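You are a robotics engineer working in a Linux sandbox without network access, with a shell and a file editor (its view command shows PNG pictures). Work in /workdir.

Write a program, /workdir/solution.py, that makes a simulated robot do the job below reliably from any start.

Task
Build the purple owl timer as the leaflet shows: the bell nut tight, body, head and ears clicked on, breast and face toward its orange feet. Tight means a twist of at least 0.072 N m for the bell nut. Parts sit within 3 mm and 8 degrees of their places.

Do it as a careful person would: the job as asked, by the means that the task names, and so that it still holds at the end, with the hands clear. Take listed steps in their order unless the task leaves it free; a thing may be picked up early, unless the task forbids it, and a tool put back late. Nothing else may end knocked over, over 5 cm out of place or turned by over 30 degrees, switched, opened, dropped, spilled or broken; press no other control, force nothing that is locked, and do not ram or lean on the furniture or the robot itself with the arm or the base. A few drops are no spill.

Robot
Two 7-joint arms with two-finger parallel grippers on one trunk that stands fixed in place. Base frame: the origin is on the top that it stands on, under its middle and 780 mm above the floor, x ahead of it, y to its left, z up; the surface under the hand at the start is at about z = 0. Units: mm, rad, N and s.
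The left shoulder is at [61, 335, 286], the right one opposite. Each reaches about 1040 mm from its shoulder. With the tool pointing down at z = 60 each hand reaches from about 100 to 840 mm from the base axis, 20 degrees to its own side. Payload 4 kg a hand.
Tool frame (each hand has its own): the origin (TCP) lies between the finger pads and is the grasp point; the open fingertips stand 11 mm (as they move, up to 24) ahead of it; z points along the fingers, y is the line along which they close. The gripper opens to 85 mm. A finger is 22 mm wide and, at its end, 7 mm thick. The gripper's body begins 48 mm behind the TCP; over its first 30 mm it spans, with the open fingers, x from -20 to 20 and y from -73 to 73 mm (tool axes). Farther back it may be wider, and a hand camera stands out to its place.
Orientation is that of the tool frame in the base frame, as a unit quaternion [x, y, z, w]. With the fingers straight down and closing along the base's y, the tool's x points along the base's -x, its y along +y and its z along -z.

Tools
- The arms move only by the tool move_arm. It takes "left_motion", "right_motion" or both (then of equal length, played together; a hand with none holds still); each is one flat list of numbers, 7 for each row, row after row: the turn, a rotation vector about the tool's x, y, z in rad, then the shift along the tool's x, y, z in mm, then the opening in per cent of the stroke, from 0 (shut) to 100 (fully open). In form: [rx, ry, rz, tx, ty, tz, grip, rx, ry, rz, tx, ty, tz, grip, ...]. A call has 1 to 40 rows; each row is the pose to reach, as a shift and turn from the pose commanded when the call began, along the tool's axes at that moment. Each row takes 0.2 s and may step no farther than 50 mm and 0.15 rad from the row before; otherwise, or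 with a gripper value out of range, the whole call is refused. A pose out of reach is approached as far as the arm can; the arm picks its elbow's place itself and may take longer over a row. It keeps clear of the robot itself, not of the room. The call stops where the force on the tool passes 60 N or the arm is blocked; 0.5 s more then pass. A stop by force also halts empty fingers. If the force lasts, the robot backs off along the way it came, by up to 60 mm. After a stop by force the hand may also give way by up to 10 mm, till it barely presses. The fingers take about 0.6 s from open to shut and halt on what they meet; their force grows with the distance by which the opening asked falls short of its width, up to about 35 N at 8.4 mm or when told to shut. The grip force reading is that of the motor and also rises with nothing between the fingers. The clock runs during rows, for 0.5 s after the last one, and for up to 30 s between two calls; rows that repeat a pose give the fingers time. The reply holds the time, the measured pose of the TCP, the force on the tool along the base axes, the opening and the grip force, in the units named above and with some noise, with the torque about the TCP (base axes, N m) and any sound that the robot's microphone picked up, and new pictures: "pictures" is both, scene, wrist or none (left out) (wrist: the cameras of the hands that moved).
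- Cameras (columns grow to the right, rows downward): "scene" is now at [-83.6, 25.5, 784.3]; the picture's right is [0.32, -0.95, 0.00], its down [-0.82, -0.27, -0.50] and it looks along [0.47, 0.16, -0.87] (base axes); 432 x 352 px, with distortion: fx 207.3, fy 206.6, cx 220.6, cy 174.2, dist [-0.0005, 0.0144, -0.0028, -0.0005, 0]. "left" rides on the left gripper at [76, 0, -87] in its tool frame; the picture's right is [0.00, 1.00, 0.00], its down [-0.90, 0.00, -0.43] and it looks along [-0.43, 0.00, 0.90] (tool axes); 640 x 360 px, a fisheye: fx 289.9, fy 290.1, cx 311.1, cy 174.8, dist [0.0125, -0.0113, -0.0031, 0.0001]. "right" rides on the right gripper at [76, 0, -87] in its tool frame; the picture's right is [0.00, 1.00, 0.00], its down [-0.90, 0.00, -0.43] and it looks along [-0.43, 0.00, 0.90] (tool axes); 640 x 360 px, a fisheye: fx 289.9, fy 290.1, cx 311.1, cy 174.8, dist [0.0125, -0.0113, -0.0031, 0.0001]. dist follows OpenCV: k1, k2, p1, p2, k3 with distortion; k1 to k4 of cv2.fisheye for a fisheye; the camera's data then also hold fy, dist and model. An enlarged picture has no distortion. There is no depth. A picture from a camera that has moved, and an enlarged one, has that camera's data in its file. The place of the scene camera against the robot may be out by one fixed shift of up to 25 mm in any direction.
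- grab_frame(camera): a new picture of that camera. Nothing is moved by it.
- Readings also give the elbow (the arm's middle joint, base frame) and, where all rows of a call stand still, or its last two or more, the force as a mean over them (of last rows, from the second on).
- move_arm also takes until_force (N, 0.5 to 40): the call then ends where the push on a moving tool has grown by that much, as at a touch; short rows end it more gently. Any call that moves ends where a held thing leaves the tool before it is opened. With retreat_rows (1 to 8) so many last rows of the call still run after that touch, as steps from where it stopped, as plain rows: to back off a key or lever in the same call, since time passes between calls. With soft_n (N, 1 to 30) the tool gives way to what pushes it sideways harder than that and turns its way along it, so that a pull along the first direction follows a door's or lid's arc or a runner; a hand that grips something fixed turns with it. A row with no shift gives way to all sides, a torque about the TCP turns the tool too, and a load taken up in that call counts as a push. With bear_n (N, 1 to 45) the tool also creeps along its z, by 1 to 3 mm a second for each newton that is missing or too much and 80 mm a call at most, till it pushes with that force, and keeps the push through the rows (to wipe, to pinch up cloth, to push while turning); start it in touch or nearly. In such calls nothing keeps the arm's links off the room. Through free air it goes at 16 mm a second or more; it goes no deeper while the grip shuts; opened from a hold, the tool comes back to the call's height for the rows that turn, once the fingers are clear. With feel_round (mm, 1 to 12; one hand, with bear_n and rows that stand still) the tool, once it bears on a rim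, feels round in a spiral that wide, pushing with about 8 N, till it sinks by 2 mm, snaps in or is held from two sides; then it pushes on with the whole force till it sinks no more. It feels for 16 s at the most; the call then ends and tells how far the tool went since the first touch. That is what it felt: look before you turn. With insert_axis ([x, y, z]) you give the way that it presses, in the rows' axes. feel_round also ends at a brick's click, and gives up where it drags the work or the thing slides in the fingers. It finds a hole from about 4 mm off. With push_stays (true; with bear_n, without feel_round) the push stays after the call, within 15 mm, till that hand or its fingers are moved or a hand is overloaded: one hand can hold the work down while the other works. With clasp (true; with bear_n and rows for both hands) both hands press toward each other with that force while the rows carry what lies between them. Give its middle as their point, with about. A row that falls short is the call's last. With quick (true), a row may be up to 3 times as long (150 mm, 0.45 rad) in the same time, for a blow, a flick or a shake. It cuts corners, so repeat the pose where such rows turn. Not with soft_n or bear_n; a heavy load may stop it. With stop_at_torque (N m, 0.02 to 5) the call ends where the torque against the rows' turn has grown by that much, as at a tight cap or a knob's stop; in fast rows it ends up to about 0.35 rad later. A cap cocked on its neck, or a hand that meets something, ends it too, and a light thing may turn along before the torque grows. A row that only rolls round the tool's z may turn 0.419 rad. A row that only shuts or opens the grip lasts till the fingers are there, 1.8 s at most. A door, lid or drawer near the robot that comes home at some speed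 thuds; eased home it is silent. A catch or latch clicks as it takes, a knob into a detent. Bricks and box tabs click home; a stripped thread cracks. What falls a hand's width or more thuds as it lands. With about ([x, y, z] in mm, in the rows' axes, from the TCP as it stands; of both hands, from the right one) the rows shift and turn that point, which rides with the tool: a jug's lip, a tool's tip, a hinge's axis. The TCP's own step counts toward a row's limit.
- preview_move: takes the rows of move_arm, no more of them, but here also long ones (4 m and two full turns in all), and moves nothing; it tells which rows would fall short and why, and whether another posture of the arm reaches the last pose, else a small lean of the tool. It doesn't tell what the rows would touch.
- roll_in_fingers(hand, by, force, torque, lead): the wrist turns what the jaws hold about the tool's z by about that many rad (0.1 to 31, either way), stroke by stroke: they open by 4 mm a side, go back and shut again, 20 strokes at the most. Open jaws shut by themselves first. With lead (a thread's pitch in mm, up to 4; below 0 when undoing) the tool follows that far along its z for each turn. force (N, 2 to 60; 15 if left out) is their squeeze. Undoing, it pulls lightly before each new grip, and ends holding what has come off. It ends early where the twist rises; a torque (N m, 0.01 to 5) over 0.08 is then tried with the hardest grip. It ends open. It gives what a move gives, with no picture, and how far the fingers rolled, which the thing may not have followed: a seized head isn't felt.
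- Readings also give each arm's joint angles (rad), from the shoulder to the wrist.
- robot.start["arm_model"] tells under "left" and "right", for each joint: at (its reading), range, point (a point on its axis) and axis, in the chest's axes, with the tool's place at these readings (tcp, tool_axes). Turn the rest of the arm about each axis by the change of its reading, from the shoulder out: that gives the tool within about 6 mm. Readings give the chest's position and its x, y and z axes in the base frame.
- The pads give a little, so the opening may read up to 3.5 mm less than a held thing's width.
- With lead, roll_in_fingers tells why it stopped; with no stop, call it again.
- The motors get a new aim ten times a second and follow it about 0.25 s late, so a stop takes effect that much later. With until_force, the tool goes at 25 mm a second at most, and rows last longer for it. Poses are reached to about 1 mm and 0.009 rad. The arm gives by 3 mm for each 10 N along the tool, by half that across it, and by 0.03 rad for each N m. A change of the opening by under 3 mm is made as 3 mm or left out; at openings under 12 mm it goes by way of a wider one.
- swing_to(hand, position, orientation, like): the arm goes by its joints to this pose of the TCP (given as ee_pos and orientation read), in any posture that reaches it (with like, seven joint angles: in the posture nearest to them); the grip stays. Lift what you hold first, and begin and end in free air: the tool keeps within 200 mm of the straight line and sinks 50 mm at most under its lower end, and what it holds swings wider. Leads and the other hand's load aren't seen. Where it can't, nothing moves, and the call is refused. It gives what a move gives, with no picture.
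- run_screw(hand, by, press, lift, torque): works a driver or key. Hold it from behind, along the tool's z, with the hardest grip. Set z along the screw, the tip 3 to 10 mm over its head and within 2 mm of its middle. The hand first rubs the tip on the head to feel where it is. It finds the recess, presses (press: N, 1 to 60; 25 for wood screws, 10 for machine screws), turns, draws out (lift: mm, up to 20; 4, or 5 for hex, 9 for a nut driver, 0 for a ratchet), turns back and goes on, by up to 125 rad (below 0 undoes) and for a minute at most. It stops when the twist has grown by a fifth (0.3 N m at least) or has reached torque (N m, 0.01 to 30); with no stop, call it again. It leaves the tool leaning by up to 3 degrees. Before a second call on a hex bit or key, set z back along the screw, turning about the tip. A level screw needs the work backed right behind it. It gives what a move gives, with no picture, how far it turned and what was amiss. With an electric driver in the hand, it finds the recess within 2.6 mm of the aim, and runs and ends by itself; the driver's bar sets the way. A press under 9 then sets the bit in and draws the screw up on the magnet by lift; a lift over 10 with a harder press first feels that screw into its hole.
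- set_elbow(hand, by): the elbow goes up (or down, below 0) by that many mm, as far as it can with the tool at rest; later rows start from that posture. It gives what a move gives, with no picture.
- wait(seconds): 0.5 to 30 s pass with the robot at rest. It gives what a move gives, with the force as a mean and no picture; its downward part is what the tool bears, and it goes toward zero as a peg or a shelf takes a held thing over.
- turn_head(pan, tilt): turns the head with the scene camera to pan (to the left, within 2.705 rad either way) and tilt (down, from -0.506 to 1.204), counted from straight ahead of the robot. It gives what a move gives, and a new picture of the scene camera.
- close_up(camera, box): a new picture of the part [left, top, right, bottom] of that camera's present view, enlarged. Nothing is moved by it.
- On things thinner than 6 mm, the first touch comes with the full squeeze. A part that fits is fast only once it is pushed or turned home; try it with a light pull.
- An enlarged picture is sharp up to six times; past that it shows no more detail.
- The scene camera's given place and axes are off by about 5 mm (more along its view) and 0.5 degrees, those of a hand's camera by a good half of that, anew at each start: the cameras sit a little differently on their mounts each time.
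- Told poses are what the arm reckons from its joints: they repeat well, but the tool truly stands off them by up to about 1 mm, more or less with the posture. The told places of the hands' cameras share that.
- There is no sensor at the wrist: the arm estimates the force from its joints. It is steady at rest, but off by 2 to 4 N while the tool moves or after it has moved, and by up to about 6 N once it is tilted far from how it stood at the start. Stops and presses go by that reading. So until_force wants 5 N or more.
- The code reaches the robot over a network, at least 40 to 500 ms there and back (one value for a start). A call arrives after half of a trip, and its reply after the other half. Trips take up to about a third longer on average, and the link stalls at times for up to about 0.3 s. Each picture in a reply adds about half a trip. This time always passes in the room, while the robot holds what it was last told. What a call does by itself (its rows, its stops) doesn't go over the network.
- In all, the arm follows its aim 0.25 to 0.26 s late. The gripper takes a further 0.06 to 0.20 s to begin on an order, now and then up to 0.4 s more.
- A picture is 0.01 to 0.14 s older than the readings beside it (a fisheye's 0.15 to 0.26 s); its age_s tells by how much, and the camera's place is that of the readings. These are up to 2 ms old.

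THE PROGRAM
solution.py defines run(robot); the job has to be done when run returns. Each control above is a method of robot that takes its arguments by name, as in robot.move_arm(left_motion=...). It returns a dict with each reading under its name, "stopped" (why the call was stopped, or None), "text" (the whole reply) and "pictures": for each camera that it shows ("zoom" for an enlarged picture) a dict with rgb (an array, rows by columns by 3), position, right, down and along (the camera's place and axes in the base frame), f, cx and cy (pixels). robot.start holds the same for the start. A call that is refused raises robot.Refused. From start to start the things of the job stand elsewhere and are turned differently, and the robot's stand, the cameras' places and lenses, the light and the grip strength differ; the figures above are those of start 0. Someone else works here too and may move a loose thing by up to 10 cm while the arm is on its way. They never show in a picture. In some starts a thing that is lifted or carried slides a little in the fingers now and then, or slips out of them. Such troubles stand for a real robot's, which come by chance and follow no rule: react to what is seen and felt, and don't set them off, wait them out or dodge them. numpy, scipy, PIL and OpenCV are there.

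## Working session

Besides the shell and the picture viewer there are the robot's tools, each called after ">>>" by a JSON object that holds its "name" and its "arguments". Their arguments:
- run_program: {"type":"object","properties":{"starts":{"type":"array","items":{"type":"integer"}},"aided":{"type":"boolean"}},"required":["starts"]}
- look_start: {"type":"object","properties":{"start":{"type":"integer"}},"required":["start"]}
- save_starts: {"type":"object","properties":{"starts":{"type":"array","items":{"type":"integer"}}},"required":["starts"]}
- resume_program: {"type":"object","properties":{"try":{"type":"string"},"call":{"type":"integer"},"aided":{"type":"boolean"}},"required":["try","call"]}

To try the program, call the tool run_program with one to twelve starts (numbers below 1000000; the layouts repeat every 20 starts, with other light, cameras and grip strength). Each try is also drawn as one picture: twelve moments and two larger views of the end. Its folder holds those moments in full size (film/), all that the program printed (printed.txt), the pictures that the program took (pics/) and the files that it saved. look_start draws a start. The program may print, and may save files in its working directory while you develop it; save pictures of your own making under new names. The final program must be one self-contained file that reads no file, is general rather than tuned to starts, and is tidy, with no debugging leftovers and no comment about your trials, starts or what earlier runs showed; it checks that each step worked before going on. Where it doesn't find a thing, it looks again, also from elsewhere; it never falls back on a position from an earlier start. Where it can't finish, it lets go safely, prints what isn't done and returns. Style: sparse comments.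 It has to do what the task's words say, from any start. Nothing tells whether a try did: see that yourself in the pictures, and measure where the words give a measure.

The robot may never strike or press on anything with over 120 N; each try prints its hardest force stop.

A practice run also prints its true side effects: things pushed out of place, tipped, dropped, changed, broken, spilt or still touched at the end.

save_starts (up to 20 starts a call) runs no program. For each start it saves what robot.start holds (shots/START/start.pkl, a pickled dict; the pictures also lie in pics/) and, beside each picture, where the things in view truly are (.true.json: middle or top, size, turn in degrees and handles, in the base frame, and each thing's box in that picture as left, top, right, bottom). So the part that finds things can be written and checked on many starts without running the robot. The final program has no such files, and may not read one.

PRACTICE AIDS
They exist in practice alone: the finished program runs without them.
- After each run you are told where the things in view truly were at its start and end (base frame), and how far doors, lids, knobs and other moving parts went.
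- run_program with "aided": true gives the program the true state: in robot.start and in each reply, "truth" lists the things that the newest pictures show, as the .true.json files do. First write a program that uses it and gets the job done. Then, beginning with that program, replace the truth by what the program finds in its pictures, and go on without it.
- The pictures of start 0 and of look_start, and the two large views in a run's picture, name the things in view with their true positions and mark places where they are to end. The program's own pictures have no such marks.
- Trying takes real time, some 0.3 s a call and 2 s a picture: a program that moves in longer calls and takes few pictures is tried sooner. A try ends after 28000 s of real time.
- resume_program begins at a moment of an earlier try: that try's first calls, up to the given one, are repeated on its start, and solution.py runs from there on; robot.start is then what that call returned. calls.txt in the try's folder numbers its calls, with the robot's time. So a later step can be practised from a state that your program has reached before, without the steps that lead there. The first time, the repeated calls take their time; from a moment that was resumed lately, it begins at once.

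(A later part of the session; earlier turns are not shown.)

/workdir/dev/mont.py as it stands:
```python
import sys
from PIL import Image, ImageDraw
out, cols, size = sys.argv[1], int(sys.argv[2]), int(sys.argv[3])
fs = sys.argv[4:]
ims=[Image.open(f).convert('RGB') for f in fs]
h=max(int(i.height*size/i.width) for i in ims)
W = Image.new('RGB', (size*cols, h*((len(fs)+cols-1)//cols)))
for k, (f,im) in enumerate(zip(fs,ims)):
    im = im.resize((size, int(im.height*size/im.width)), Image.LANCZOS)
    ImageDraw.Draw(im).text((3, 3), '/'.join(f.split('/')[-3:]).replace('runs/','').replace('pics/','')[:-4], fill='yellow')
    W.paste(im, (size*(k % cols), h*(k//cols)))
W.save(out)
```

View /workdir/runs/003_start0/pics/003_zoom.png

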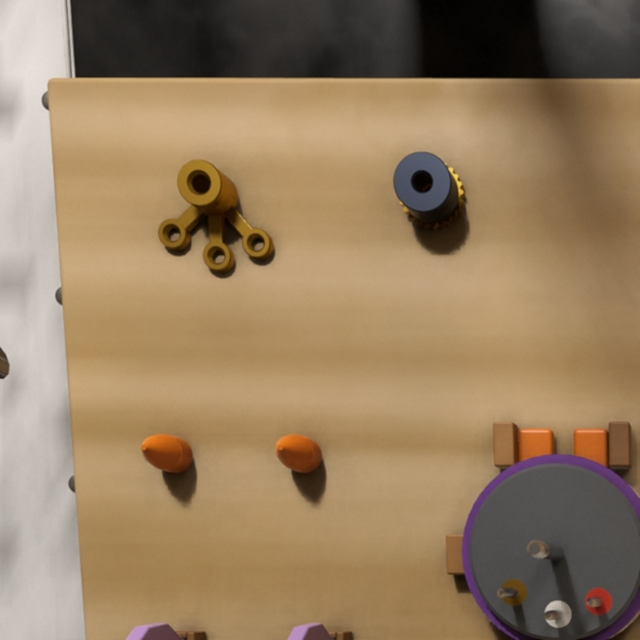

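View /workdir/pics/leaf.png

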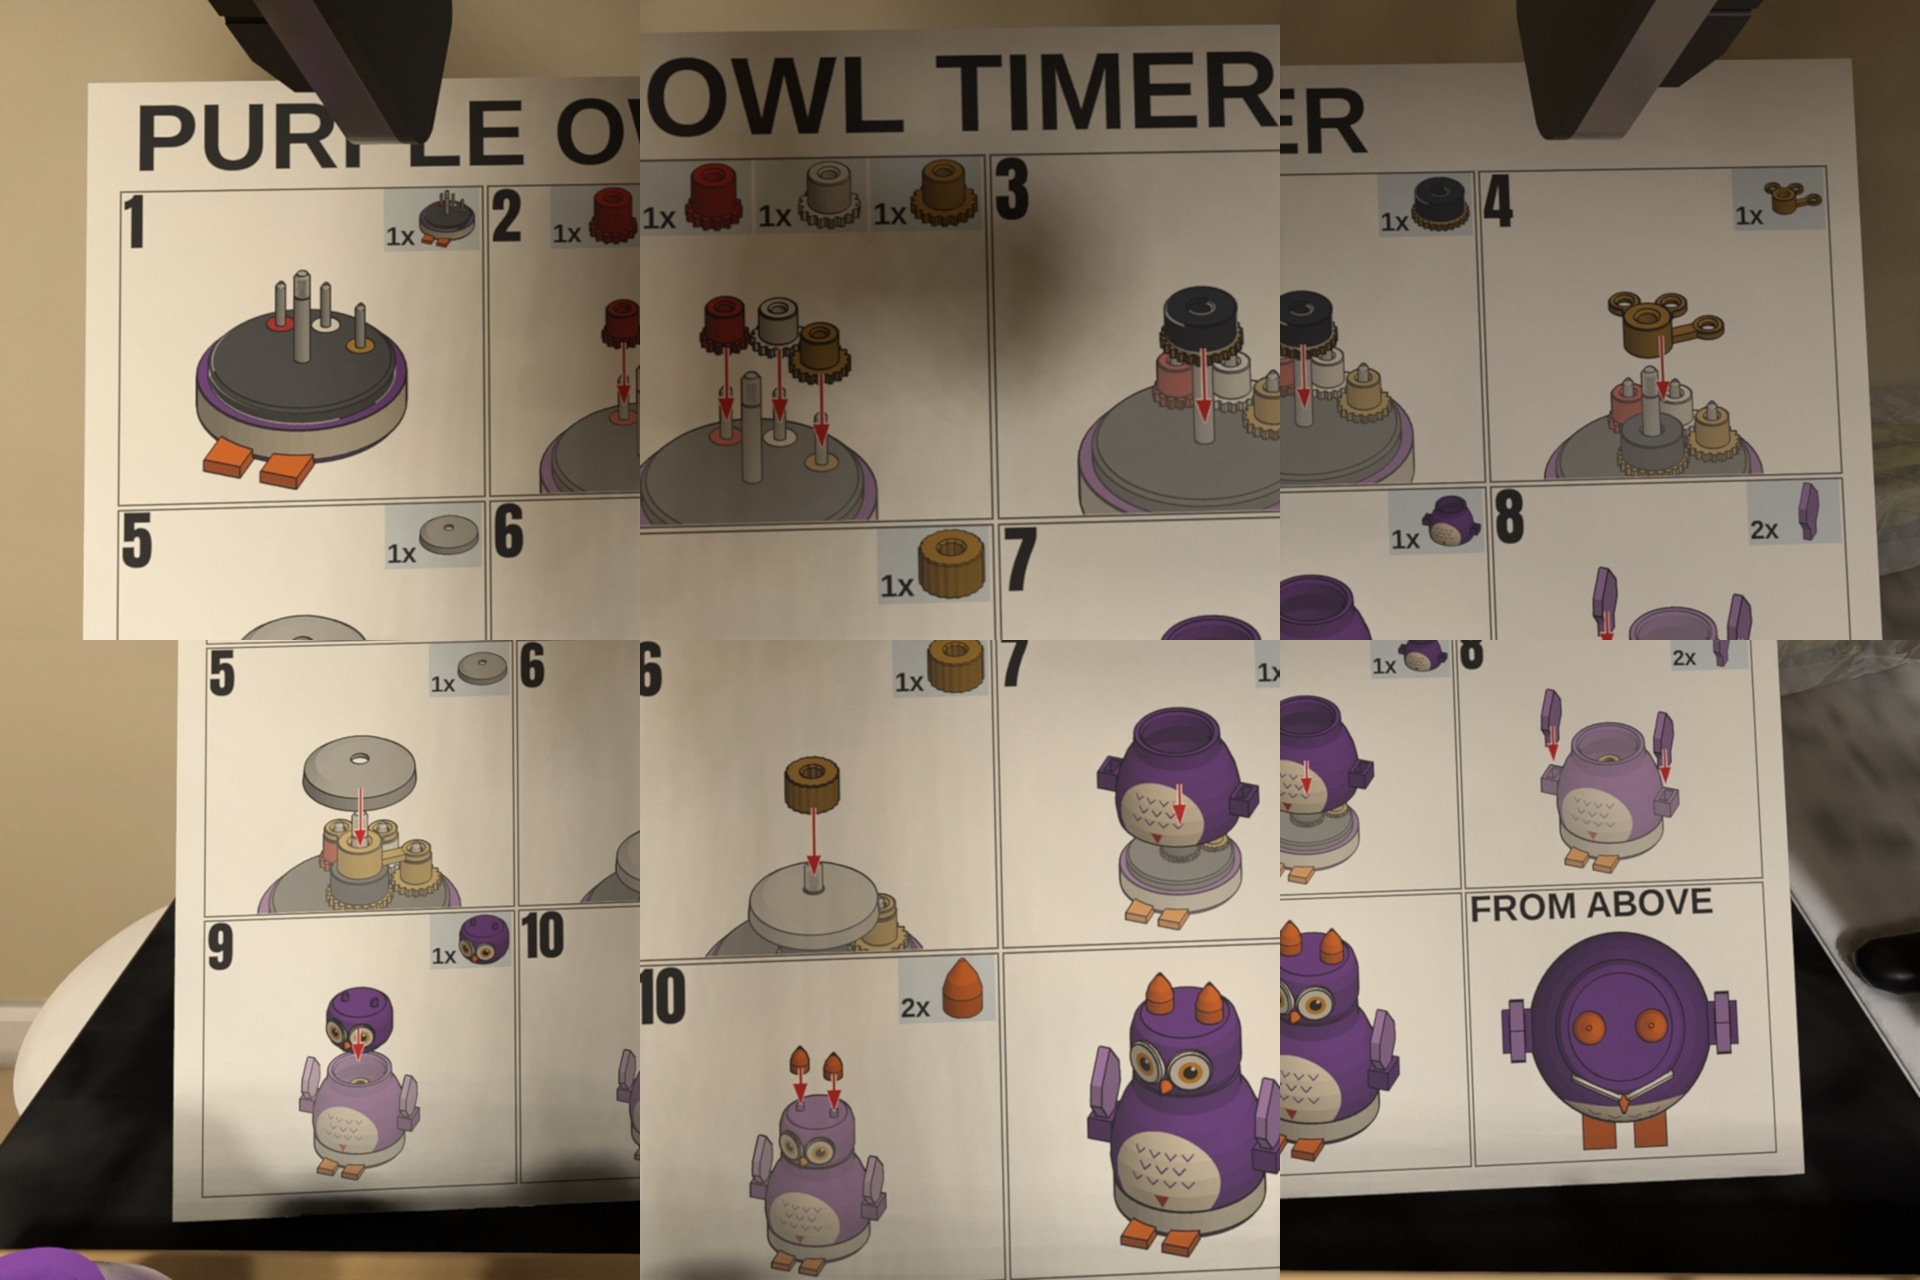

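>>> {"name": "run_program", "arguments": {"starts": [328,405,406,407,408,409,410,411,412,401,419,414], "aided": false}}

```text
start 328: the program ran to its end; ended at 946 s after 352 calls; force stops 0; side effects: none; picture: runs/031_start328/film.png
truly, at the start (base frame, mm): gold gear middle [245.0, 272.0, 43.0], turned -90.0 degrees; white gear middle [245.0, 327.0, 43.0], turned -90.0 degrees; red gear middle [245.0, 382.0, 43.0], turned -90.0 degrees; spring barrel middle [255.0, 62.0, 43.0], turned -90.0 degrees; gear bridge middle [266.0, -24.0, 42.0], turned -90.0 degrees; timer bell middle [325.0, 297.0, 41.0], turned -90.0 degrees; owl wing middle [435.0, -43.0, 59.0], turned -90.0 degrees; owl wing middle [435.0, 17.0, 59.0], turned -90.0 degrees; bell nut middle [325.0, 377.0, 42.0], turned -90.0 degrees; owl body middle [425.0, 347.0, 66.0], turned -90.0 degrees; owl head middle [426.0, 226.0, 58.0], turned -90.0 degrees; ear tuft middle [355.0, 7.0, 46.0], turned -90.0 degrees; ear tuft middle [355.0, -45.0, 46.0], turned -90.0 degrees; salt spout flap middle [521.0, -171.0, 137.0], turned to -0.0 degrees (shut 0.0, open 55.0); salt canister middle [536.0, -168.0, 68.0], turned -43.0 degrees; measuring jug middle [346.0, -184.0, 53.0], turned -65.0 degrees
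truly, at the end (base frame, mm): gold gear middle [412.0, 95.0, 64.0], turned -79.0 degrees; white gear middle [420.0, 113.0, 64.0], turned -124.0 degrees; red gear middle [415.0, 128.0, 64.0], turned -97.0 degrees; spring barrel middle [396.0, 112.0, 64.0], turned -86.0 degrees; gear bridge middle [407.0, 112.0, 77.0], turned -89.0 degrees; timer bell middle [396.0, 112.0, 81.0], turned -88.0 degrees; owl wing middle [396.0, 68.0, 91.0], turned -90.0 degrees; owl wing middle [396.0, 156.0, 91.0], turned -90.0 degrees; bell nut middle [396.0, 112.0, 91.0], turned -127.0 degrees; owl body middle [396.0, 112.0, 82.0], turned -90.0 degrees; owl head middle [392.0, 112.0, 128.0], turned -91.0 degrees; ear tuft middle [396.0, 125.0, 154.0], turned -90.0 degrees; ear tuft middle [396.0, 98.0, 154.0], turned -91.0 degrees; pepper mill head middle [558.0, -440.0, 160.0], turned to 0.0 degrees (shut 0.0, open 360.0); serving spoon middle [322.0, -582.0, 65.0], turned -134.0 degrees; butter wrapper middle [380.0, -411.0, 31.0], its own corners [[368.0, -390.0, 30.0], [359.0, -423.0, 31.0], [391.0, -432.0, 31.0], [400.0, -399.0, 30.0]], 100% lying open
truly, parts that move: salt spout flap turns from 0 (shut) to 55 (open) degrees: -0 at the start, -0 to -0 on the way, -0 at the end; pepper mill head turns from 0 (shut) to 360 (open) degrees: 0 at the start, 0 to 0 on the way, 0 at the end
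The owl timer is built.

start 405: the program ran to its end; ended at 905 s after 349 calls; force stops 0; side effects: none; picture: runs/031_start405/film.png
truly, at the start (base frame, mm): gold gear middle [245.0, 222.0, 43.0], turned -90.0 degrees; white gear middle [245.0, 277.0, 43.0], turned -90.0 degrees; red gear middle [245.0, 332.0, 43.0], turned -90.0 degrees; spring barrel middle [255.0, 12.0, 43.0], turned -90.0 degrees; gear bridge middle [265.0, -74.0, 42.0], turned -90.0 degrees; timer bell middle [325.0, 247.0, 41.0], turned -90.0 degrees; owl wing middle [435.0, -93.0, 59.0], turned -90.0 degrees; owl wing middle [435.0, -33.0, 59.0], turned -90.0 degrees; bell nut middle [325.0, 327.0, 42.0], turned -90.0 degrees; owl body middle [425.0, 297.0, 66.0], turned -90.0 degrees; owl head middle [426.0, 176.0, 58.0], turned -90.0 degrees; ear tuft middle [355.0, -43.0, 46.0], turned -90.0 degrees; ear tuft middle [355.0, -95.0, 46.0], turned -90.0 degrees; salt spout flap middle [521.0, -221.0, 137.0], turned to -0.0 degrees (shut 0.0, open 55.0); salt canister middle [536.0, -218.0, 68.0], turned -43.0 degrees; measuring jug middle [346.0, -234.0, 53.0], turned -65.0 degrees
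truly, at the end (base frame, mm): gold gear middle [411.0, 46.0, 64.0], turned -83.0 degrees; white gear middle [419.0, 63.0, 64.0], turned -92.0 degrees; red gear middle [414.0, 78.0, 64.0], turned -98.0 degrees; spring barrel middle [396.0, 62.0, 64.0], turned -88.0 degrees; gear bridge middle [406.0, 62.0, 77.0], turned -89.0 degrees; timer bell middle [396.0, 62.0, 81.0], turned -89.0 degrees; owl wing middle [396.0, 18.0, 91.0], turned -90.0 degrees; owl wing middle [396.0, 109.0, 91.0], turned -90.0 degrees; bell nut middle [396.0, 62.0, 91.0], turned -103.0 degrees; owl body middle [396.0, 62.0, 82.0], turned -90.0 degrees; owl head middle [392.0, 62.0, 128.0], turned -91.0 degrees; ear tuft middle [396.0, 49.0, 154.0], turned -90.0 degrees; ear tuft middle [396.0, 76.0, 154.0], turned -90.0 degrees; pepper mill head middle [558.0, -490.0, 160.0], turned to 0.0 degrees (shut 0.0, open 360.0); butter wrapper middle [380.0, -461.0, 31.0], its own corners [[368.0, -440.0, 30.0], [359.0, -473.0, 31.0], [391.0, -482.0, 31.0], [400.0, -449.0, 30.0]], 100% lying open; small glass bowl middle [381.0, -459.0, 21.0], turned -90.0 degrees
truly, parts that move: salt spout flap turns from 0 (shut) to 55 (open) degrees: -0 at the start, -0 to -0 on the way, -0 at the end; pepper mill head turns from 0 (shut) to 360 (open) degrees: 0 at the start, 0 to 0 on the way, 0 at the end
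The owl timer is built.

start 406: the program ran to its end; ended at 917 s after 345 calls; force stops 0; side effects: none; picture: runs/031_start406/film.png
truly, at the start (base frame, mm): gold gear middle [195.0, 222.0, 43.0], turned -90.0 degrees; white gear middle [195.0, 277.0, 43.0], turned -90.0 degrees; red gear middle [195.0, 332.0, 43.0], turned -90.0 degrees; spring barrel middle [205.0, 12.0, 43.0], turned -90.0 degrees; gear bridge middle [215.0, -73.0, 42.0], turned -90.0 degrees; timer bell middle [275.0, 247.0, 41.0], turned -90.0 degrees; owl wing middle [385.0, -93.0, 59.0], turned -90.0 degrees; owl wing middle [385.0, -33.0, 59.0], turned -90.0 degrees; bell nut middle [275.0, 327.0, 42.0], turned -90.0 degrees; owl body middle [375.0, 297.0, 66.0], turned -90.0 degrees; owl head middle [376.0, 176.0, 58.0], turned -90.0 degrees; ear tuft middle [305.0, -43.0, 46.0], turned -90.0 degrees; ear tuft middle [305.0, -95.0, 46.0], turned -90.0 degrees; salt spout flap middle [471.0, -221.0, 137.0], turned to -0.0 degrees (shut 0.0, open 55.0); timer base middle [339.0, 62.0, 66.0], turned -90.0 degrees; owl leaflet middle [561.0, 129.0, 133.0], turned -87.0 degrees
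truly, at the end (base frame, mm): gold gear middle [361.0, 44.0, 64.0], turned -85.0 degrees; white gear middle [369.0, 61.0, 64.0], turned -115.0 degrees; red gear middle [365.0, 76.0, 64.0], turned -96.0 degrees; spring barrel middle [346.0, 61.0, 64.0], turned -87.0 degrees; gear bridge middle [356.0, 60.0, 77.0], turned -91.0 degrees; timer bell middle [346.0, 61.0, 81.0], turned -91.0 degrees; owl wing middle [347.0, 105.0, 91.0], turned -91.0 degrees; owl wing middle [345.0, 17.0, 91.0], turned -91.0 degrees; bell nut middle [346.0, 61.0, 91.0], turned -117.0 degrees; owl body middle [346.0, 61.0, 82.0], turned -91.0 degrees; owl head middle [342.0, 61.0, 128.0], turned -89.0 degrees; ear tuft middle [346.0, 48.0, 154.0], turned -87.0 degrees; ear tuft middle [346.0, 75.0, 154.0], turned -89.0 degrees; pepper mill head middle [508.0, -490.0, 160.0], turned to 0.0 degrees (shut 0.0, open 360.0); salt spout flap middle [471.0, -221.0, 137.0], turned to -0.0 degrees (shut 0.0, open 55.0); butter wrapper middle [330.0, -461.0, 31.0], its own corners [[318.0, -440.0, 30.0], [309.0, -473.0, 31.0], [341.0, -482.0, 31.0], [350.0, -449.0, 30.0]], 100% lying open
truly, parts that move: salt spout flap turns from 0 (shut) to 55 (open) degrees: -0 at the start, -0 to -0 on the way, -0 at the end; pepper mill head turns from 0 (shut) to 360 (open) degrees: 0 at the start, 0 to 0 on the way, 0 at the end
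The owl timer is built.

start 407: the program ran to its end; ended at 816 s after 353 calls; force stops 0; side effects: none; picture: runs/031_start407/film.png
truly, at the start (base frame, mm): gold gear middle [195.0, 222.0, 43.0], turned -90.0 degrees; white gear middle [195.0, 277.0, 43.0], turned -90.0 degrees; red gear middle [195.0, 332.0, 43.0], turned -90.0 degrees; spring barrel middle [205.0, 12.0, 43.0], turned -90.0 degrees; gear bridge middle [216.0, -73.0, 42.0], turned -90.0 degrees; timer bell middle [275.0, 247.0, 41.0], turned -90.0 degrees; owl wing middle [385.0, -93.0, 59.0], turned -90.0 degrees; owl wing middle [385.0, -33.0, 59.0], turned -90.0 degrees; bell nut middle [275.0, 327.0, 42.0], turned -90.0 degrees; owl body middle [375.0, 297.0, 66.0], turned -90.0 degrees; owl head middle [376.0, 176.0, 58.0], turned -90.0 degrees; ear tuft middle [305.0, -43.0, 46.0], turned -90.0 degrees; ear tuft middle [305.0, -95.0, 46.0], turned -90.0 degrees; salt spout flap middle [471.0, -220.0, 137.0], turned to -0.0 degrees (shut 0.0, open 55.0); salt canister middle [486.0, -218.0, 68.0], turned -43.0 degrees; timer base middle [339.0, 62.0, 66.0], turned -90.0 degrees
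truly, at the end (base frame, mm): gold gear middle [359.0, 44.0, 64.0], turned -86.0 degrees; white gear middle [368.0, 61.0, 64.0], turned -116.0 degrees; red gear middle [364.0, 76.0, 64.0], turned -100.0 degrees; spring barrel middle [345.0, 61.0, 64.0], turned -87.0 degrees; gear bridge middle [355.0, 61.0, 77.0], turned -92.0 degrees; timer bell middle [345.0, 61.0, 81.0], turned -92.0 degrees; owl wing middle [346.0, 106.0, 91.0], turned -92.0 degrees; owl wing middle [343.0, 17.0, 91.0], turned -92.0 degrees; bell nut middle [345.0, 61.0, 91.0], turned -109.0 degrees; owl body middle [345.0, 61.0, 82.0], turned -92.0 degrees; owl head middle [341.0, 61.0, 128.0], turned -89.0 degrees; ear tuft middle [345.0, 48.0, 154.0], turned -87.0 degrees; ear tuft middle [344.0, 75.0, 154.0], turned -89.0 degrees; pepper mill head middle [508.0, -490.0, 160.0], turned to 0.0 degrees (shut 0.0, open 360.0); salt spout flap middle [471.0, -220.0, 137.0], turned to -0.0 degrees (shut 0.0, open 55.0); butter wrapper middle [330.0, -461.0, 31.0], its own corners [[318.0, -440.0, 30.0], [309.0, -473.0, 31.0], [341.0, -482.0, 31.0], [350.0, -449.0, 30.0]], 100% lying open
truly, parts that move: salt spout flap turns from 0 (shut) to 55 (open) degrees: -0 at the start, -0 to -0 on the way, -0 at the end; pepper mill head turns from 0 (shut) to 360 (open) degrees: 0 at the start, 0 to 0 on the way, 0 at the end
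The owl timer is built.

start 408: the program ran to its end; ended at 889 s after 348 calls; force stops 0; side effects: none; picture: runs/031_start408/film.png
truly, at the start (base frame, mm): gold gear middle [245.0, 272.0, 43.0], turned -90.0 degrees; white gear middle [245.0, 327.0, 43.0], turned -90.0 degrees; red gear middle [245.0, 382.0, 43.0], turned -90.0 degrees; spring barrel middle [255.0, 62.0, 43.0], turned -90.0 degrees; gear bridge middle [266.0, -24.0, 42.0], turned -90.0 degrees; timer bell middle [325.0, 297.0, 41.0], turned -90.0 degrees; owl wing middle [435.0, -43.0, 59.0], turned -90.0 degrees; owl wing middle [435.0, 17.0, 59.0], turned -90.0 degrees; bell nut middle [325.0, 377.0, 42.0], turned -90.0 degrees; owl body middle [425.0, 347.0, 66.0], turned -90.0 degrees; owl head middle [426.0, 226.0, 58.0], turned -90.0 degrees; ear tuft middle [355.0, 7.0, 46.0], turned -90.0 degrees; ear tuft middle [355.0, -45.0, 46.0], turned -90.0 degrees; owl leaflet middle [610.0, 216.0, 133.0], turned -88.0 degrees; timer base middle [389.0, 112.0, 66.0], turned -90.0 degrees; measuring jug middle [346.0, -184.0, 53.0], turned -65.0 degrees
truly, at the end (base frame, mm): gold gear middle [410.0, 94.0, 64.0], turned -82.0 degrees; white gear middle [419.0, 111.0, 64.0], turned -113.0 degrees; red gear middle [415.0, 127.0, 64.0], turned -98.0 degrees; spring barrel middle [396.0, 111.0, 64.0], turned -87.0 degrees; gear bridge middle [406.0, 111.0, 77.0], turned -91.0 degrees; timer bell middle [395.0, 111.0, 81.0], turned -91.0 degrees; owl wing middle [394.0, 66.0, 91.0], turned -91.0 degrees; owl wing middle [396.0, 156.0, 91.0], turned -91.0 degrees; bell nut middle [395.0, 111.0, 91.0], turned -115.0 degrees; owl body middle [395.0, 111.0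, 82.0], turned -91.0 degrees; owl head middle [391.0, 111.0, 128.0], turned -90.0 degrees; ear tuft middle [395.0, 98.0, 154.0], turned -89.0 degrees; ear tuft middle [395.0, 125.0, 154.0], turned -90.0 degrees; pepper mill head middle [558.0, -440.0, 160.0], turned to 0.0 degrees (shut 0.0, open 360.0); serving spoon middle [322.0, -582.0, 65.0], turned -134.0 degrees; butter wrapper middle [380.0, -411.0, 31.0], its own corners [[368.0, -390.0, 30.0], [359.0, -423.0, 31.0], [391.0, -432.0, 31.0], [400.0, -399.0, 30.0]], 100% lying open
truly, parts that move: pepper mill head turns from 0 (shut) to 360 (open) degrees: 0 at the start, 0 to 0 on the way, 0 at the end
The owl timer is built.

start 409: the program ran to its end; ended at 903 s after 356 calls; force stops 0; side effects: none; picture: runs/031_start409/film.png
truly, at the start (base frame, mm): gold gear middle [195.0, 222.0, 43.0], turned -90.0 degrees; white gear middle [195.0, 277.0, 43.0], turned -90.0 degrees; red gear middle [195.0, 332.0, 43.0], turned -90.0 degrees; spring barrel middle [205.0, 12.0, 43.0], turned -90.0 degrees; gear bridge middle [215.0, -73.0, 42.0], turned -90.0 degrees; timer bell middle [275.0, 247.0, 41.0], turned -90.0 degrees; owl wing middle [385.0, -93.0, 59.0], turned -90.0 degrees; owl wing middle [385.0, -33.0, 59.0], turned -90.0 degrees; bell nut middle [275.0, 327.0, 42.0], turned -90.0 degrees; owl body middle [375.0, 297.0, 66.0], turned -90.0 degrees; owl head middle [376.0, 176.0, 58.0], turned -90.0 degrees; ear tuft middle [305.0, -43.0, 46.0], turned -90.0 degrees; ear tuft middle [305.0, -95.0, 46.0], turned -90.0 degrees; salt spout flap middle [471.0, -221.0, 137.0], turned to -0.0 degrees (shut 0.0, open 55.0); salt canister middle [486.0, -218.0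, 68.0], turned -43.0 degrees; tub lid middle [406.0, -294.0, 52.0], turned -104.0 degrees
truly, at the end (base frame, mm): gold gear middle [359.0, 45.0, 64.0], turned -82.0 degrees; white gear middle [368.0, 62.0, 64.0], turned -118.0 degrees; red gear middle [364.0, 77.0, 64.0], turned -97.0 degrees; spring barrel middle [344.0, 62.0, 64.0], turned -87.0 degrees; gear bridge middle [355.0, 61.0, 77.0], turned -92.0 degrees; timer bell middle [345.0, 62.0, 81.0], turned -92.0 degrees; owl wing middle [346.0, 106.0, 91.0], turned -91.0 degrees; owl wing middle [344.0, 17.0, 91.0], turned -91.0 degrees; bell nut middle [345.0, 62.0, 91.0], turned -110.0 degrees; owl body middle [345.0, 62.0, 82.0], turned -91.0 degrees; owl head middle [341.0, 62.0, 128.0], turned -92.0 degrees; ear tuft middle [344.0, 48.0, 154.0], turned -90.0 degrees; ear tuft middle [345.0, 75.0, 154.0], turned -91.0 degrees; pepper mill head middle [508.0, -490.0, 160.0], turned to 0.0 degrees (shut 0.0, open 360.0); salt spout flap middle [471.0, -221.0, 137.0], turned to -0.0 degrees (shut 0.0, open 55.0); butter wrapper middle [330.0, -461.0, 31.0], its own corners [[318.0, -440.0, 30.0], [309.0, -473.0, 31.0], [341.0, -482.0, 31.0], [350.0, -449.0, 30.0]], 100% lying open
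truly, parts that move: salt spout flap turns from 0 (shut) to 55 (open) degrees: -0 at the start, -0 to -0 on the way, -0 at the end; pepper mill head turns from 0 (shut) to 360 (open) degrees: 0 at the start, 0 to 0 on the way, 0 at the end
The owl timer is built.

start 410: the program ran to its end; ended at 982 s after 377 calls; force stops 0; side effects: none; picture: runs/031_start410/film.png
truly, at the start (base frame, mm): gold gear middle [195.0, 222.0, 43.0], turned -90.0 degrees; white gear middle [195.0, 277.0, 43.0], turned -90.0 degrees; red gear middle [195.0, 332.0, 43.0], turned -90.0 degrees; spring barrel middle [205.0, 12.0, 43.0], turned -90.0 degrees; gear bridge middle [215.0, -73.0, 42.0], turned -90.0 degrees; timer bell middle [275.0, 247.0, 41.0], turned -90.0 degrees; owl wing middle [385.0, -93.0, 59.0], turned -90.0 degrees; owl wing middle [385.0, -33.0, 59.0], turned -90.0 degrees; bell nut middle [275.0, 327.0, 42.0], turned -90.0 degrees; owl body middle [375.0, 297.0, 66.0], turned -90.0 degrees; owl head middle [376.0, 176.0, 58.0], turned -90.0 degrees; ear tuft middle [305.0, -43.0, 46.0], turned -90.0 degrees; ear tuft middle [305.0, -95.0, 46.0], turned -90.0 degrees; salt spout flap middle [471.0, -221.0, 137.0], turned to -0.0 degrees (shut 0.0, open 55.0); salt canister middle [486.0, -218.0, 68.0], turned -43.0 degrees; owl leaflet middle [558.0, 169.0, 133.0], turned -89.0 degrees
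truly, at the end (base frame, mm): gold gear middle [361.0, 45.0, 64.0], turned -84.0 degrees; white gear middle [369.0, 62.0, 64.0], turned -107.0 degrees; red gear middle [364.0, 77.0, 64.0], turned -98.0 degrees; spring barrel middle [346.0, 61.0, 64.0], turned -85.0 degrees; gear bridge middle [356.0, 61.0, 77.0], turned -90.0 degrees; timer bell middle [346.0, 61.0, 81.0], turned -90.0 degrees; owl wing middle [345.0, 106.0, 91.0], turned -89.0 degrees; owl wing middle [346.0, 18.0, 91.0], turned -89.0 degrees; bell nut middle [346.0, 62.0, 91.0], turned -107.0 degrees; owl body middle [346.0, 62.0, 82.0], turned -89.0 degrees; owl head middle [342.0, 62.0, 128.0], turned -91.0 degrees; ear tuft middle [345.0, 48.0, 154.0], turned -90.0 degrees; ear tuft middle [346.0, 75.0, 154.0], turned -90.0 degrees; pepper mill head middle [508.0, -490.0, 160.0], turned to 0.0 degrees (shut 0.0, open 360.0); salt spout flap middle [471.0, -221.0, 137.0], turned to -0.0 degrees (shut 0.0, open 55.0); butter wrapper middle [330.0, -461.0, 31.0], its own corners [[318.0, -440.0, 30.0], [309.0, -473.0, 31.0], [341.0, -482.0, 31.0], [350.0, -449.0, 30.0]], 100% lying open
truly, parts that move: salt spout flap turns from 0 (shut) to 55 (open) degrees: -0 at the start, -0 to -0 on the way, -0 at the end; pepper mill head turns from 0 (shut) to 360 (open) degrees: 0 at the start, 0 to 0 on the way, 0 at the end
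Fitting the spring barrel: it is not where it was.
The owl timer is built.

start 411: the program ran to its end; ended at 779 s after 345 calls; force stops 0; side effects: none; picture: runs/031_start411/film.png
truly, at the start (base frame, mm): gold gear middle [195.0, 222.0, 43.0], turned -90.0 degrees; white gear middle [195.0, 277.0, 43.0], turned -90.0 degrees; red gear middle [195.0, 332.0, 43.0], turned -90.0 degrees; spring barrel middle [205.0, 12.0, 43.0], turned -90.0 degrees; gear bridge middle [216.0, -73.0, 42.0], turned -90.0 degrees; timer bell middle [275.0, 247.0, 41.0], turned -90.0 degrees; owl wing middle [385.0, -93.0, 59.0], turned -90.0 degrees; owl wing middle [385.0, -33.0, 59.0], turned -90.0 degrees; bell nut middle [275.0, 327.0, 42.0], turned -90.0 degrees; owl body middle [375.0, 297.0, 66.0], turned -90.0 degrees; owl head middle [376.0, 176.0, 58.0], turned -90.0 degrees; ear tuft middle [305.0, -43.0, 46.0], turned -90.0 degrees; ear tuft middle [305.0, -95.0, 46.0], turned -90.0 degrees; salt spout flap middle [471.0, -220.0, 137.0], turned to -0.0 degrees (shut 0.0, open 55.0); salt canister middle [486.0, -218.0, 68.0], turned -43.0 degrees; timer base middle [339.0, 62.0, 66.0], turned -90.0 degrees
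truly, at the end (base frame, mm): gold gear middle [360.0, 46.0, 64.0], turned -82.0 degrees; white gear middle [368.0, 63.0, 64.0], turned -115.0 degrees; red gear middle [363.0, 78.0, 64.0], turned -95.0 degrees; spring barrel middle [345.0, 62.0, 64.0], turned -85.0 degrees; gear bridge middle [355.0, 62.0, 77.0], turned -90.0 degrees; timer bell middle [345.0, 62.0, 81.0], turned -90.0 degrees; owl wing middle [345.0, 107.0, 91.0], turned -90.0 degrees; owl wing middle [344.0, 18.0, 91.0], turned -90.0 degrees; bell nut middle [345.0, 62.0, 91.0], turned -107.0 degrees; owl body middle [345.0, 62.0, 82.0], turned -90.0 degrees; owl head middle [341.0, 62.0, 128.0], turned -90.0 degrees; ear tuft middle [345.0, 76.0, 154.0], turned -90.0 degrees; ear tuft middle [345.0, 49.0, 154.0], turned -91.0 degrees; pepper mill head middle [508.0, -490.0, 160.0], turned to 0.0 degrees (shut 0.0, open 360.0); salt spout flap middle [471.0, -220.0, 137.0], turned to -0.0 degrees (shut 0.0, open 55.0); butter wrapper middle [330.0, -461.0, 31.0], its own corners [[318.0, -440.0, 30.0], [309.0, -473.0, 31.0], [341.0, -482.0, 31.0], [350.0, -449.0, 30.0]], 100% lying open
truly, parts that move: salt spout flap turns from 0 (shut) to 55 (open) degrees: -0 at the start, -0 to -0 on the way, -0 at the end; pepper mill head turns from 0 (shut) to 360 (open) degrees: 0 at the start, 0 to 0 on the way, 0 at the end
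The owl timer is built.

start 412: the program ran to its end; ended at 777 s after 350 calls; force stops 0; side effects: none; picture: runs/031_start412/film.png
truly, at the start (base frame, mm): gold gear middle [245.0, 272.0, 43.0], turned -90.0 degrees; white gear middle [245.0, 327.0, 43.0], turned -90.0 degrees; red gear middle [245.0, 382.0, 43.0], turned -90.0 degrees; spring barrel middle [255.0, 62.0, 43.0], turned -90.0 degrees; gear bridge middle [266.0, -24.0, 42.0], turned -90.0 degrees; timer bell middle [325.0, 297.0, 41.0], turned -90.0 degrees; owl wing middle [435.0, -43.0, 59.0], turned -90.0 degrees; owl wing middle [435.0, 17.0, 59.0], turned -90.0 degrees; bell nut middle [325.0, 377.0, 42.0], turned -90.0 degrees; owl body middle [425.0, 347.0, 66.0], turned -90.0 degrees; owl head middle [426.0, 226.0, 58.0], turned -90.0 degrees; ear tuft middle [355.0, 7.0, 46.0], turned -90.0 degrees; ear tuft middle [355.0, -45.0, 46.0], turned -90.0 degrees; salt spout flap middle [521.0, -171.0, 137.0], turned to -0.0 degrees (shut 0.0, open 55.0); owl leaflet middle [618.0, 212.0, 133.0], turned -91.0 degrees; maple block middle [345.0, 172.0, 23.0], turned -90.0 degrees
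truly, at the end (base frame, mm): gold gear middle [410.0, 94.0, 64.0], turned -84.0 degrees; white gear middle [419.0, 111.0, 64.0], turned -112.0 degrees; red gear middle [414.0, 127.0, 64.0], turned -103.0 degrees; spring barrel middle [396.0, 112.0, 64.0], turned -87.0 degrees; gear bridge middle [406.0, 111.0, 77.0], turned -90.0 degrees; timer bell middle [396.0, 111.0, 81.0], turned -89.0 degrees; owl wing middle [395.0, 67.0, 91.0], turned -90.0 degrees; owl wing middle [396.0, 156.0, 91.0], turned -91.0 degrees; bell nut middle [395.0, 111.0, 91.0], turned -115.0 degrees; owl body middle [395.0, 111.0, 82.0], turned -91.0 degrees; owl head middle [391.0, 111.0, 128.0], turned -89.0 degrees; ear tuft middle [395.0, 125.0, 154.0], turned -90.0 degrees; ear tuft middle [395.0, 98.0, 154.0], turned -89.0 degrees; pepper mill head middle [558.0, -440.0, 160.0], turned to 0.0 degrees (shut 0.0, open 360.0); serving spoon middle [322.0, -582.0, 65.0], turned -134.0 degrees; butter wrapper middle [380.0, -411.0, 31.0], its own corners [[368.0, -390.0, 30.0], [359.0, -423.0, 31.0], [391.0, -432.0, 31.0], [400.0, -399.0, 30.0]], 100% lying open
truly, parts that move: salt spout flap turns from 0 (shut) to 55 (open) degrees: -0 at the start, -0 to -0 on the way, -0 at the end; pepper mill head turns from 0 (shut) to 360 (open) degrees: 0 at the start, 0 to 0 on the way, 0 at the end
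The owl timer is built.

start 401: the program ran to its end; ended at 1767 s after 721 calls; force stops 0; side effects: none; picture: runs/031_start401/film.png
truly, at the start (base frame, mm): gold gear middle [195.0, 322.0, 43.0], turned -90.0 degrees; white gear middle [195.0, 377.0, 43.0], turned -90.0 degrees; red gear middle [195.0, 432.0, 43.0], turned -90.0 degrees; spring barrel middle [205.0, 112.0, 43.0], turned -90.0 degrees; gear bridge middle [216.0, 27.0, 42.0], turned -90.0 degrees; timer bell middle [275.0, 347.0, 41.0], turned -90.0 degrees; owl wing middle [385.0, 7.0, 59.0], turned -90.0 degrees; owl wing middle [385.0, 67.0, 59.0], turned -90.0 degrees; bell nut middle [275.0, 427.0, 42.0], turned -90.0 degrees; owl body middle [375.0, 397.0, 66.0], turned -90.0 degrees; owl head middle [376.0, 276.0, 58.0], turned -90.0 degrees; ear tuft middle [305.0, 57.0, 46.0], turned -90.0 degrees; ear tuft middle [305.0, 5.0, 46.0], turned -90.0 degrees; salt spout flap middle [471.0, -121.0, 137.0], turned to -0.0 degrees (shut 0.0, open 55.0); timer base middle [339.0, 162.0, 66.0], turned -90.0 degrees; salt canister middle [486.0, -118.0, 68.0], turned -43.0 degrees
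truly, at the end (base frame, mm): gold gear middle [328.0, 146.0, 65.0], turned -98.0 degrees; white gear middle [344.0, 138.0, 65.0], turned -89.0 degrees; red gear middle [358.0, 146.0, 65.0], turned -39.0 degrees; spring barrel middle [344.0, 163.0, 65.0], turned -89.0 degrees; gear bridge middle [343.0, 152.0, 79.0], turned -178.0 degrees; timer bell middle [343.0, 163.0, 83.0], turned -120.0 degrees; owl wing middle [387.0, 166.0, 91.0], turned -175.0 degrees; owl wing middle [275.0, 255.0, 39.0], turned -12.0 degrees; bell nut middle [343.0, 163.0, 93.0], turned -60.0 degrees; owl body middle [343.0, 163.0, 82.0], turned -175.0 degrees; owl head middle [376.0, 276.0, 58.0], turned -90.0 degrees; ear tuft middle [305.0, 57.0, 46.0], turned -90.0 degrees; ear tuft middle [305.0, 5.0, 46.0], turned -90.0 degrees; pepper mill head middle [508.0, -390.0, 160.0], turned to 0.0 degrees (shut 0.0, open 360.0); serving spoon middle [272.0, -532.0, 65.0], turned -134.0 degrees; potato piece middle [357.0, -484.0, 34.0], turned -87.0 degrees
truly, parts that move: salt spout flap turns from 0 (shut) to 55 (open) degrees: -0 at the start, -0 to -0 on the way, -0 at the end; pepper mill head turns from 0 (shut) to 360 (open) degrees: 0 at the start, 0 to 0 on the way, 0 at the end
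Fitting the bell: it slipped out of the fingers.
Fitting the wing: it does not go on.
Fitting the wing: the fingers missed it.
Fitting the wing: the fingers missed it.
Fitting the wing: it slipped out of the fingers.
Fitting the wing: the fingers missed it.
Not fitted: wing, head, ear, ear

start 419: the program ran to its end; ended at 845 s after 364 calls; force stops 0; side effects: none; picture: runs/031_start419/film.png
truly, at the start (base frame, mm): gold gear middle [195.0, 272.0, 43.0], turned -90.0 degrees; white gear middle [195.0, 327.0, 43.0], turned -90.0 degrees; red gear middle [195.0, 382.0, 43.0], turned -90.0 degrees; spring barrel middle [205.0, 62.0, 43.0], turned -90.0 degrees; gear bridge middle [216.0, -23.0, 42.0], turned -90.0 degrees; timer bell middle [275.0, 297.0, 41.0], turned -90.0 degrees; owl wing middle [385.0, -43.0, 59.0], turned -90.0 degrees; owl wing middle [385.0, 17.0, 59.0], turned -90.0 degrees; bell nut middle [275.0, 377.0, 42.0], turned -90.0 degrees; owl body middle [375.0, 347.0, 66.0], turned -90.0 degrees; owl head middle [376.0, 226.0, 58.0], turned -90.0 degrees; ear tuft middle [305.0, 7.0, 46.0], turned -90.0 degrees; ear tuft middle [305.0, -45.0, 46.0], turned -90.0 degrees; salt spout flap middle [471.0, -171.0, 137.0], turned to -0.0 degrees (shut 0.0, open 55.0); owl leaflet middle [560.0, 160.0, 133.0], turned -91.0 degrees; timer base middle [339.0, 112.0, 66.0], turned -90.0 degrees
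truly, at the end (base frame, mm): gold gear middle [359.0, 94.0, 64.0], turned -83.0 degrees; white gear middle [368.0, 111.0, 64.0], turned -113.0 degrees; red gear middle [363.0, 127.0, 64.0], turned -95.0 degrees; spring barrel middle [344.0, 111.0, 64.0], turned -86.0 degrees; gear bridge middle [355.0, 111.0, 77.0], turned -91.0 degrees; timer bell middle [344.0, 111.0, 81.0], turned -91.0 degrees; owl wing middle [344.0, 68.0, 91.0], turned -90.0 degrees; owl wing middle [344.0, 156.0, 91.0], turned -91.0 degrees; bell nut middle [344.0, 112.0, 91.0], turned -114.0 degrees; owl body middle [344.0, 112.0, 82.0], turned -90.0 degrees; owl head middle [340.0, 112.0, 128.0], turned -92.0 degrees; ear tuft middle [345.0, 125.0, 154.0], turned -92.0 degrees; ear tuft middle [344.0, 98.0, 154.0], turned -93.0 degrees; pepper mill head middle [508.0, -440.0, 160.0], turned to 0.0 degrees (shut 0.0, open 360.0); butter wrapper middle [330.0, -411.0, 31.0], its own corners [[318.0, -390.0, 30.0], [309.0, -423.0, 31.0], [341.0, -432.0, 31.0], [350.0, -399.0, 30.0]], 100% lying open; serving spoon middle [272.0, -582.0, 65.0], turned -134.0 degrees
truly, parts that move: salt spout flap turns from 0 (shut) to 55 (open) degrees: -0 at the start, -0 to -0 on the way, -0 at the end; pepper mill head turns from 0 (shut) to 360 (open) degrees: 0 at the start, 0 to 0 on the way, 0 at the end
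The owl timer is built.

start 414: the program ran to its end; ended at 828 s after 360 calls; force stops 0; side effects: none; picture: runs/031_start414/film.png
truly, at the start (base frame, mm): gold gear middle [245.0, 322.0, 43.0], turned -90.0 degrees; white gear middle [245.0, 377.0, 43.0], turned -90.0 degrees; red gear middle [245.0, 432.0, 43.0], turned -90.0 degrees; spring barrel middle [255.0, 112.0, 43.0], turned -90.0 degrees; gear bridge middle [266.0, 26.0, 42.0], turned -90.0 degrees; timer bell middle [325.0, 347.0, 41.0], turned -90.0 degrees; owl wing middle [435.0, 7.0, 59.0], turned -90.0 degrees; owl wing middle [435.0, 67.0, 59.0], turned -90.0 degrees; bell nut middle [325.0, 427.0, 42.0], turned -90.0 degrees; owl body middle [425.0, 397.0, 66.0], turned -90.0 degrees; owl head middle [426.0, 276.0, 58.0], turned -90.0 degrees; ear tuft middle [355.0, 57.0, 46.0], turned -90.0 degrees; ear tuft middle [355.0, 5.0, 46.0], turned -90.0 degrees; salt spout flap middle [521.0, -121.0, 137.0], turned to -0.0 degrees (shut 0.0, open 55.0); timer base middle [389.0, 162.0, 66.0], turned -90.0 degrees; measuring jug middle [346.0, -134.0, 53.0], turned -65.0 degrees
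truly, at the end (base frame, mm): gold gear middle [411.0, 145.0, 64.0], turned -85.0 degrees; white gear middle [420.0, 161.0, 64.0], turned -99.0 degrees; red gear middle [415.0, 177.0, 64.0], turned 7.0 degrees; spring barrel middle [396.0, 162.0, 64.0], turned -90.0 degrees; gear bridge middle [407.0, 161.0, 77.0], turned -91.0 degrees; timer bell middle [396.0, 161.0, 81.0], turned -90.0 degrees; owl wing middle [395.0, 117.0, 91.0], turned -91.0 degrees; owl wing middle [397.0, 206.0, 91.0], turned -91.0 degrees; bell nut middle [396.0, 161.0, 91.0], turned -110.0 degrees; owl body middle [396.0, 161.0, 82.0], turned -91.0 degrees; owl head middle [392.0, 161.0, 128.0], turned -91.0 degrees; ear tuft middle [396.0, 148.0, 154.0], turned -91.0 degrees; ear tuft middle [396.0, 175.0, 154.0], turned -90.0 degrees; pepper mill head middle [558.0, -390.0, 160.0], turned to 0.0 degrees (shut 0.0, open 360.0); serving spoon middle [322.0, -532.0, 65.0], turned -134.0 degrees; butter wrapper middle [380.0, -361.0, 31.0], its own corners [[368.0, -340.0, 30.0], [359.0, -373.0, 31.0], [391.0, -382.0, 31.0], [400.0, -349.0, 30.0]], 100% lying open
truly, parts that move: salt spout flap turns from 0 (shut) to 55 (open) degrees: -0 at the start, -0 to -0 on the way, -0 at the end; pepper mill head turns from 0 (shut) to 360 (open) degrees: 0 at the start, 0 to 0 on the way, 0 at the end
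The owl timer is built.
```

```bash
cd /workdir; cp solution.py /tmp/solution_031.py; cp -r src /tmp/src_031; grep -n roll_in runs/031_start401/calls.txt; ls runs/031_start401/pics/*zoom*.png | wc -l; python dev/mont.py /tmp/m.png 8 220 $(ls runs/031_start401/pics/*zoom*.png | sed -n 29,76p)
```

```text
216:216 560.2 s roll_in_fingers
218:218 608.8 s roll_in_fingers
220:220 624.9 s roll_in_fingers
222:222 638.8 s roll_in_fingers
224:224 651.9 s roll_in_fingers
135
```

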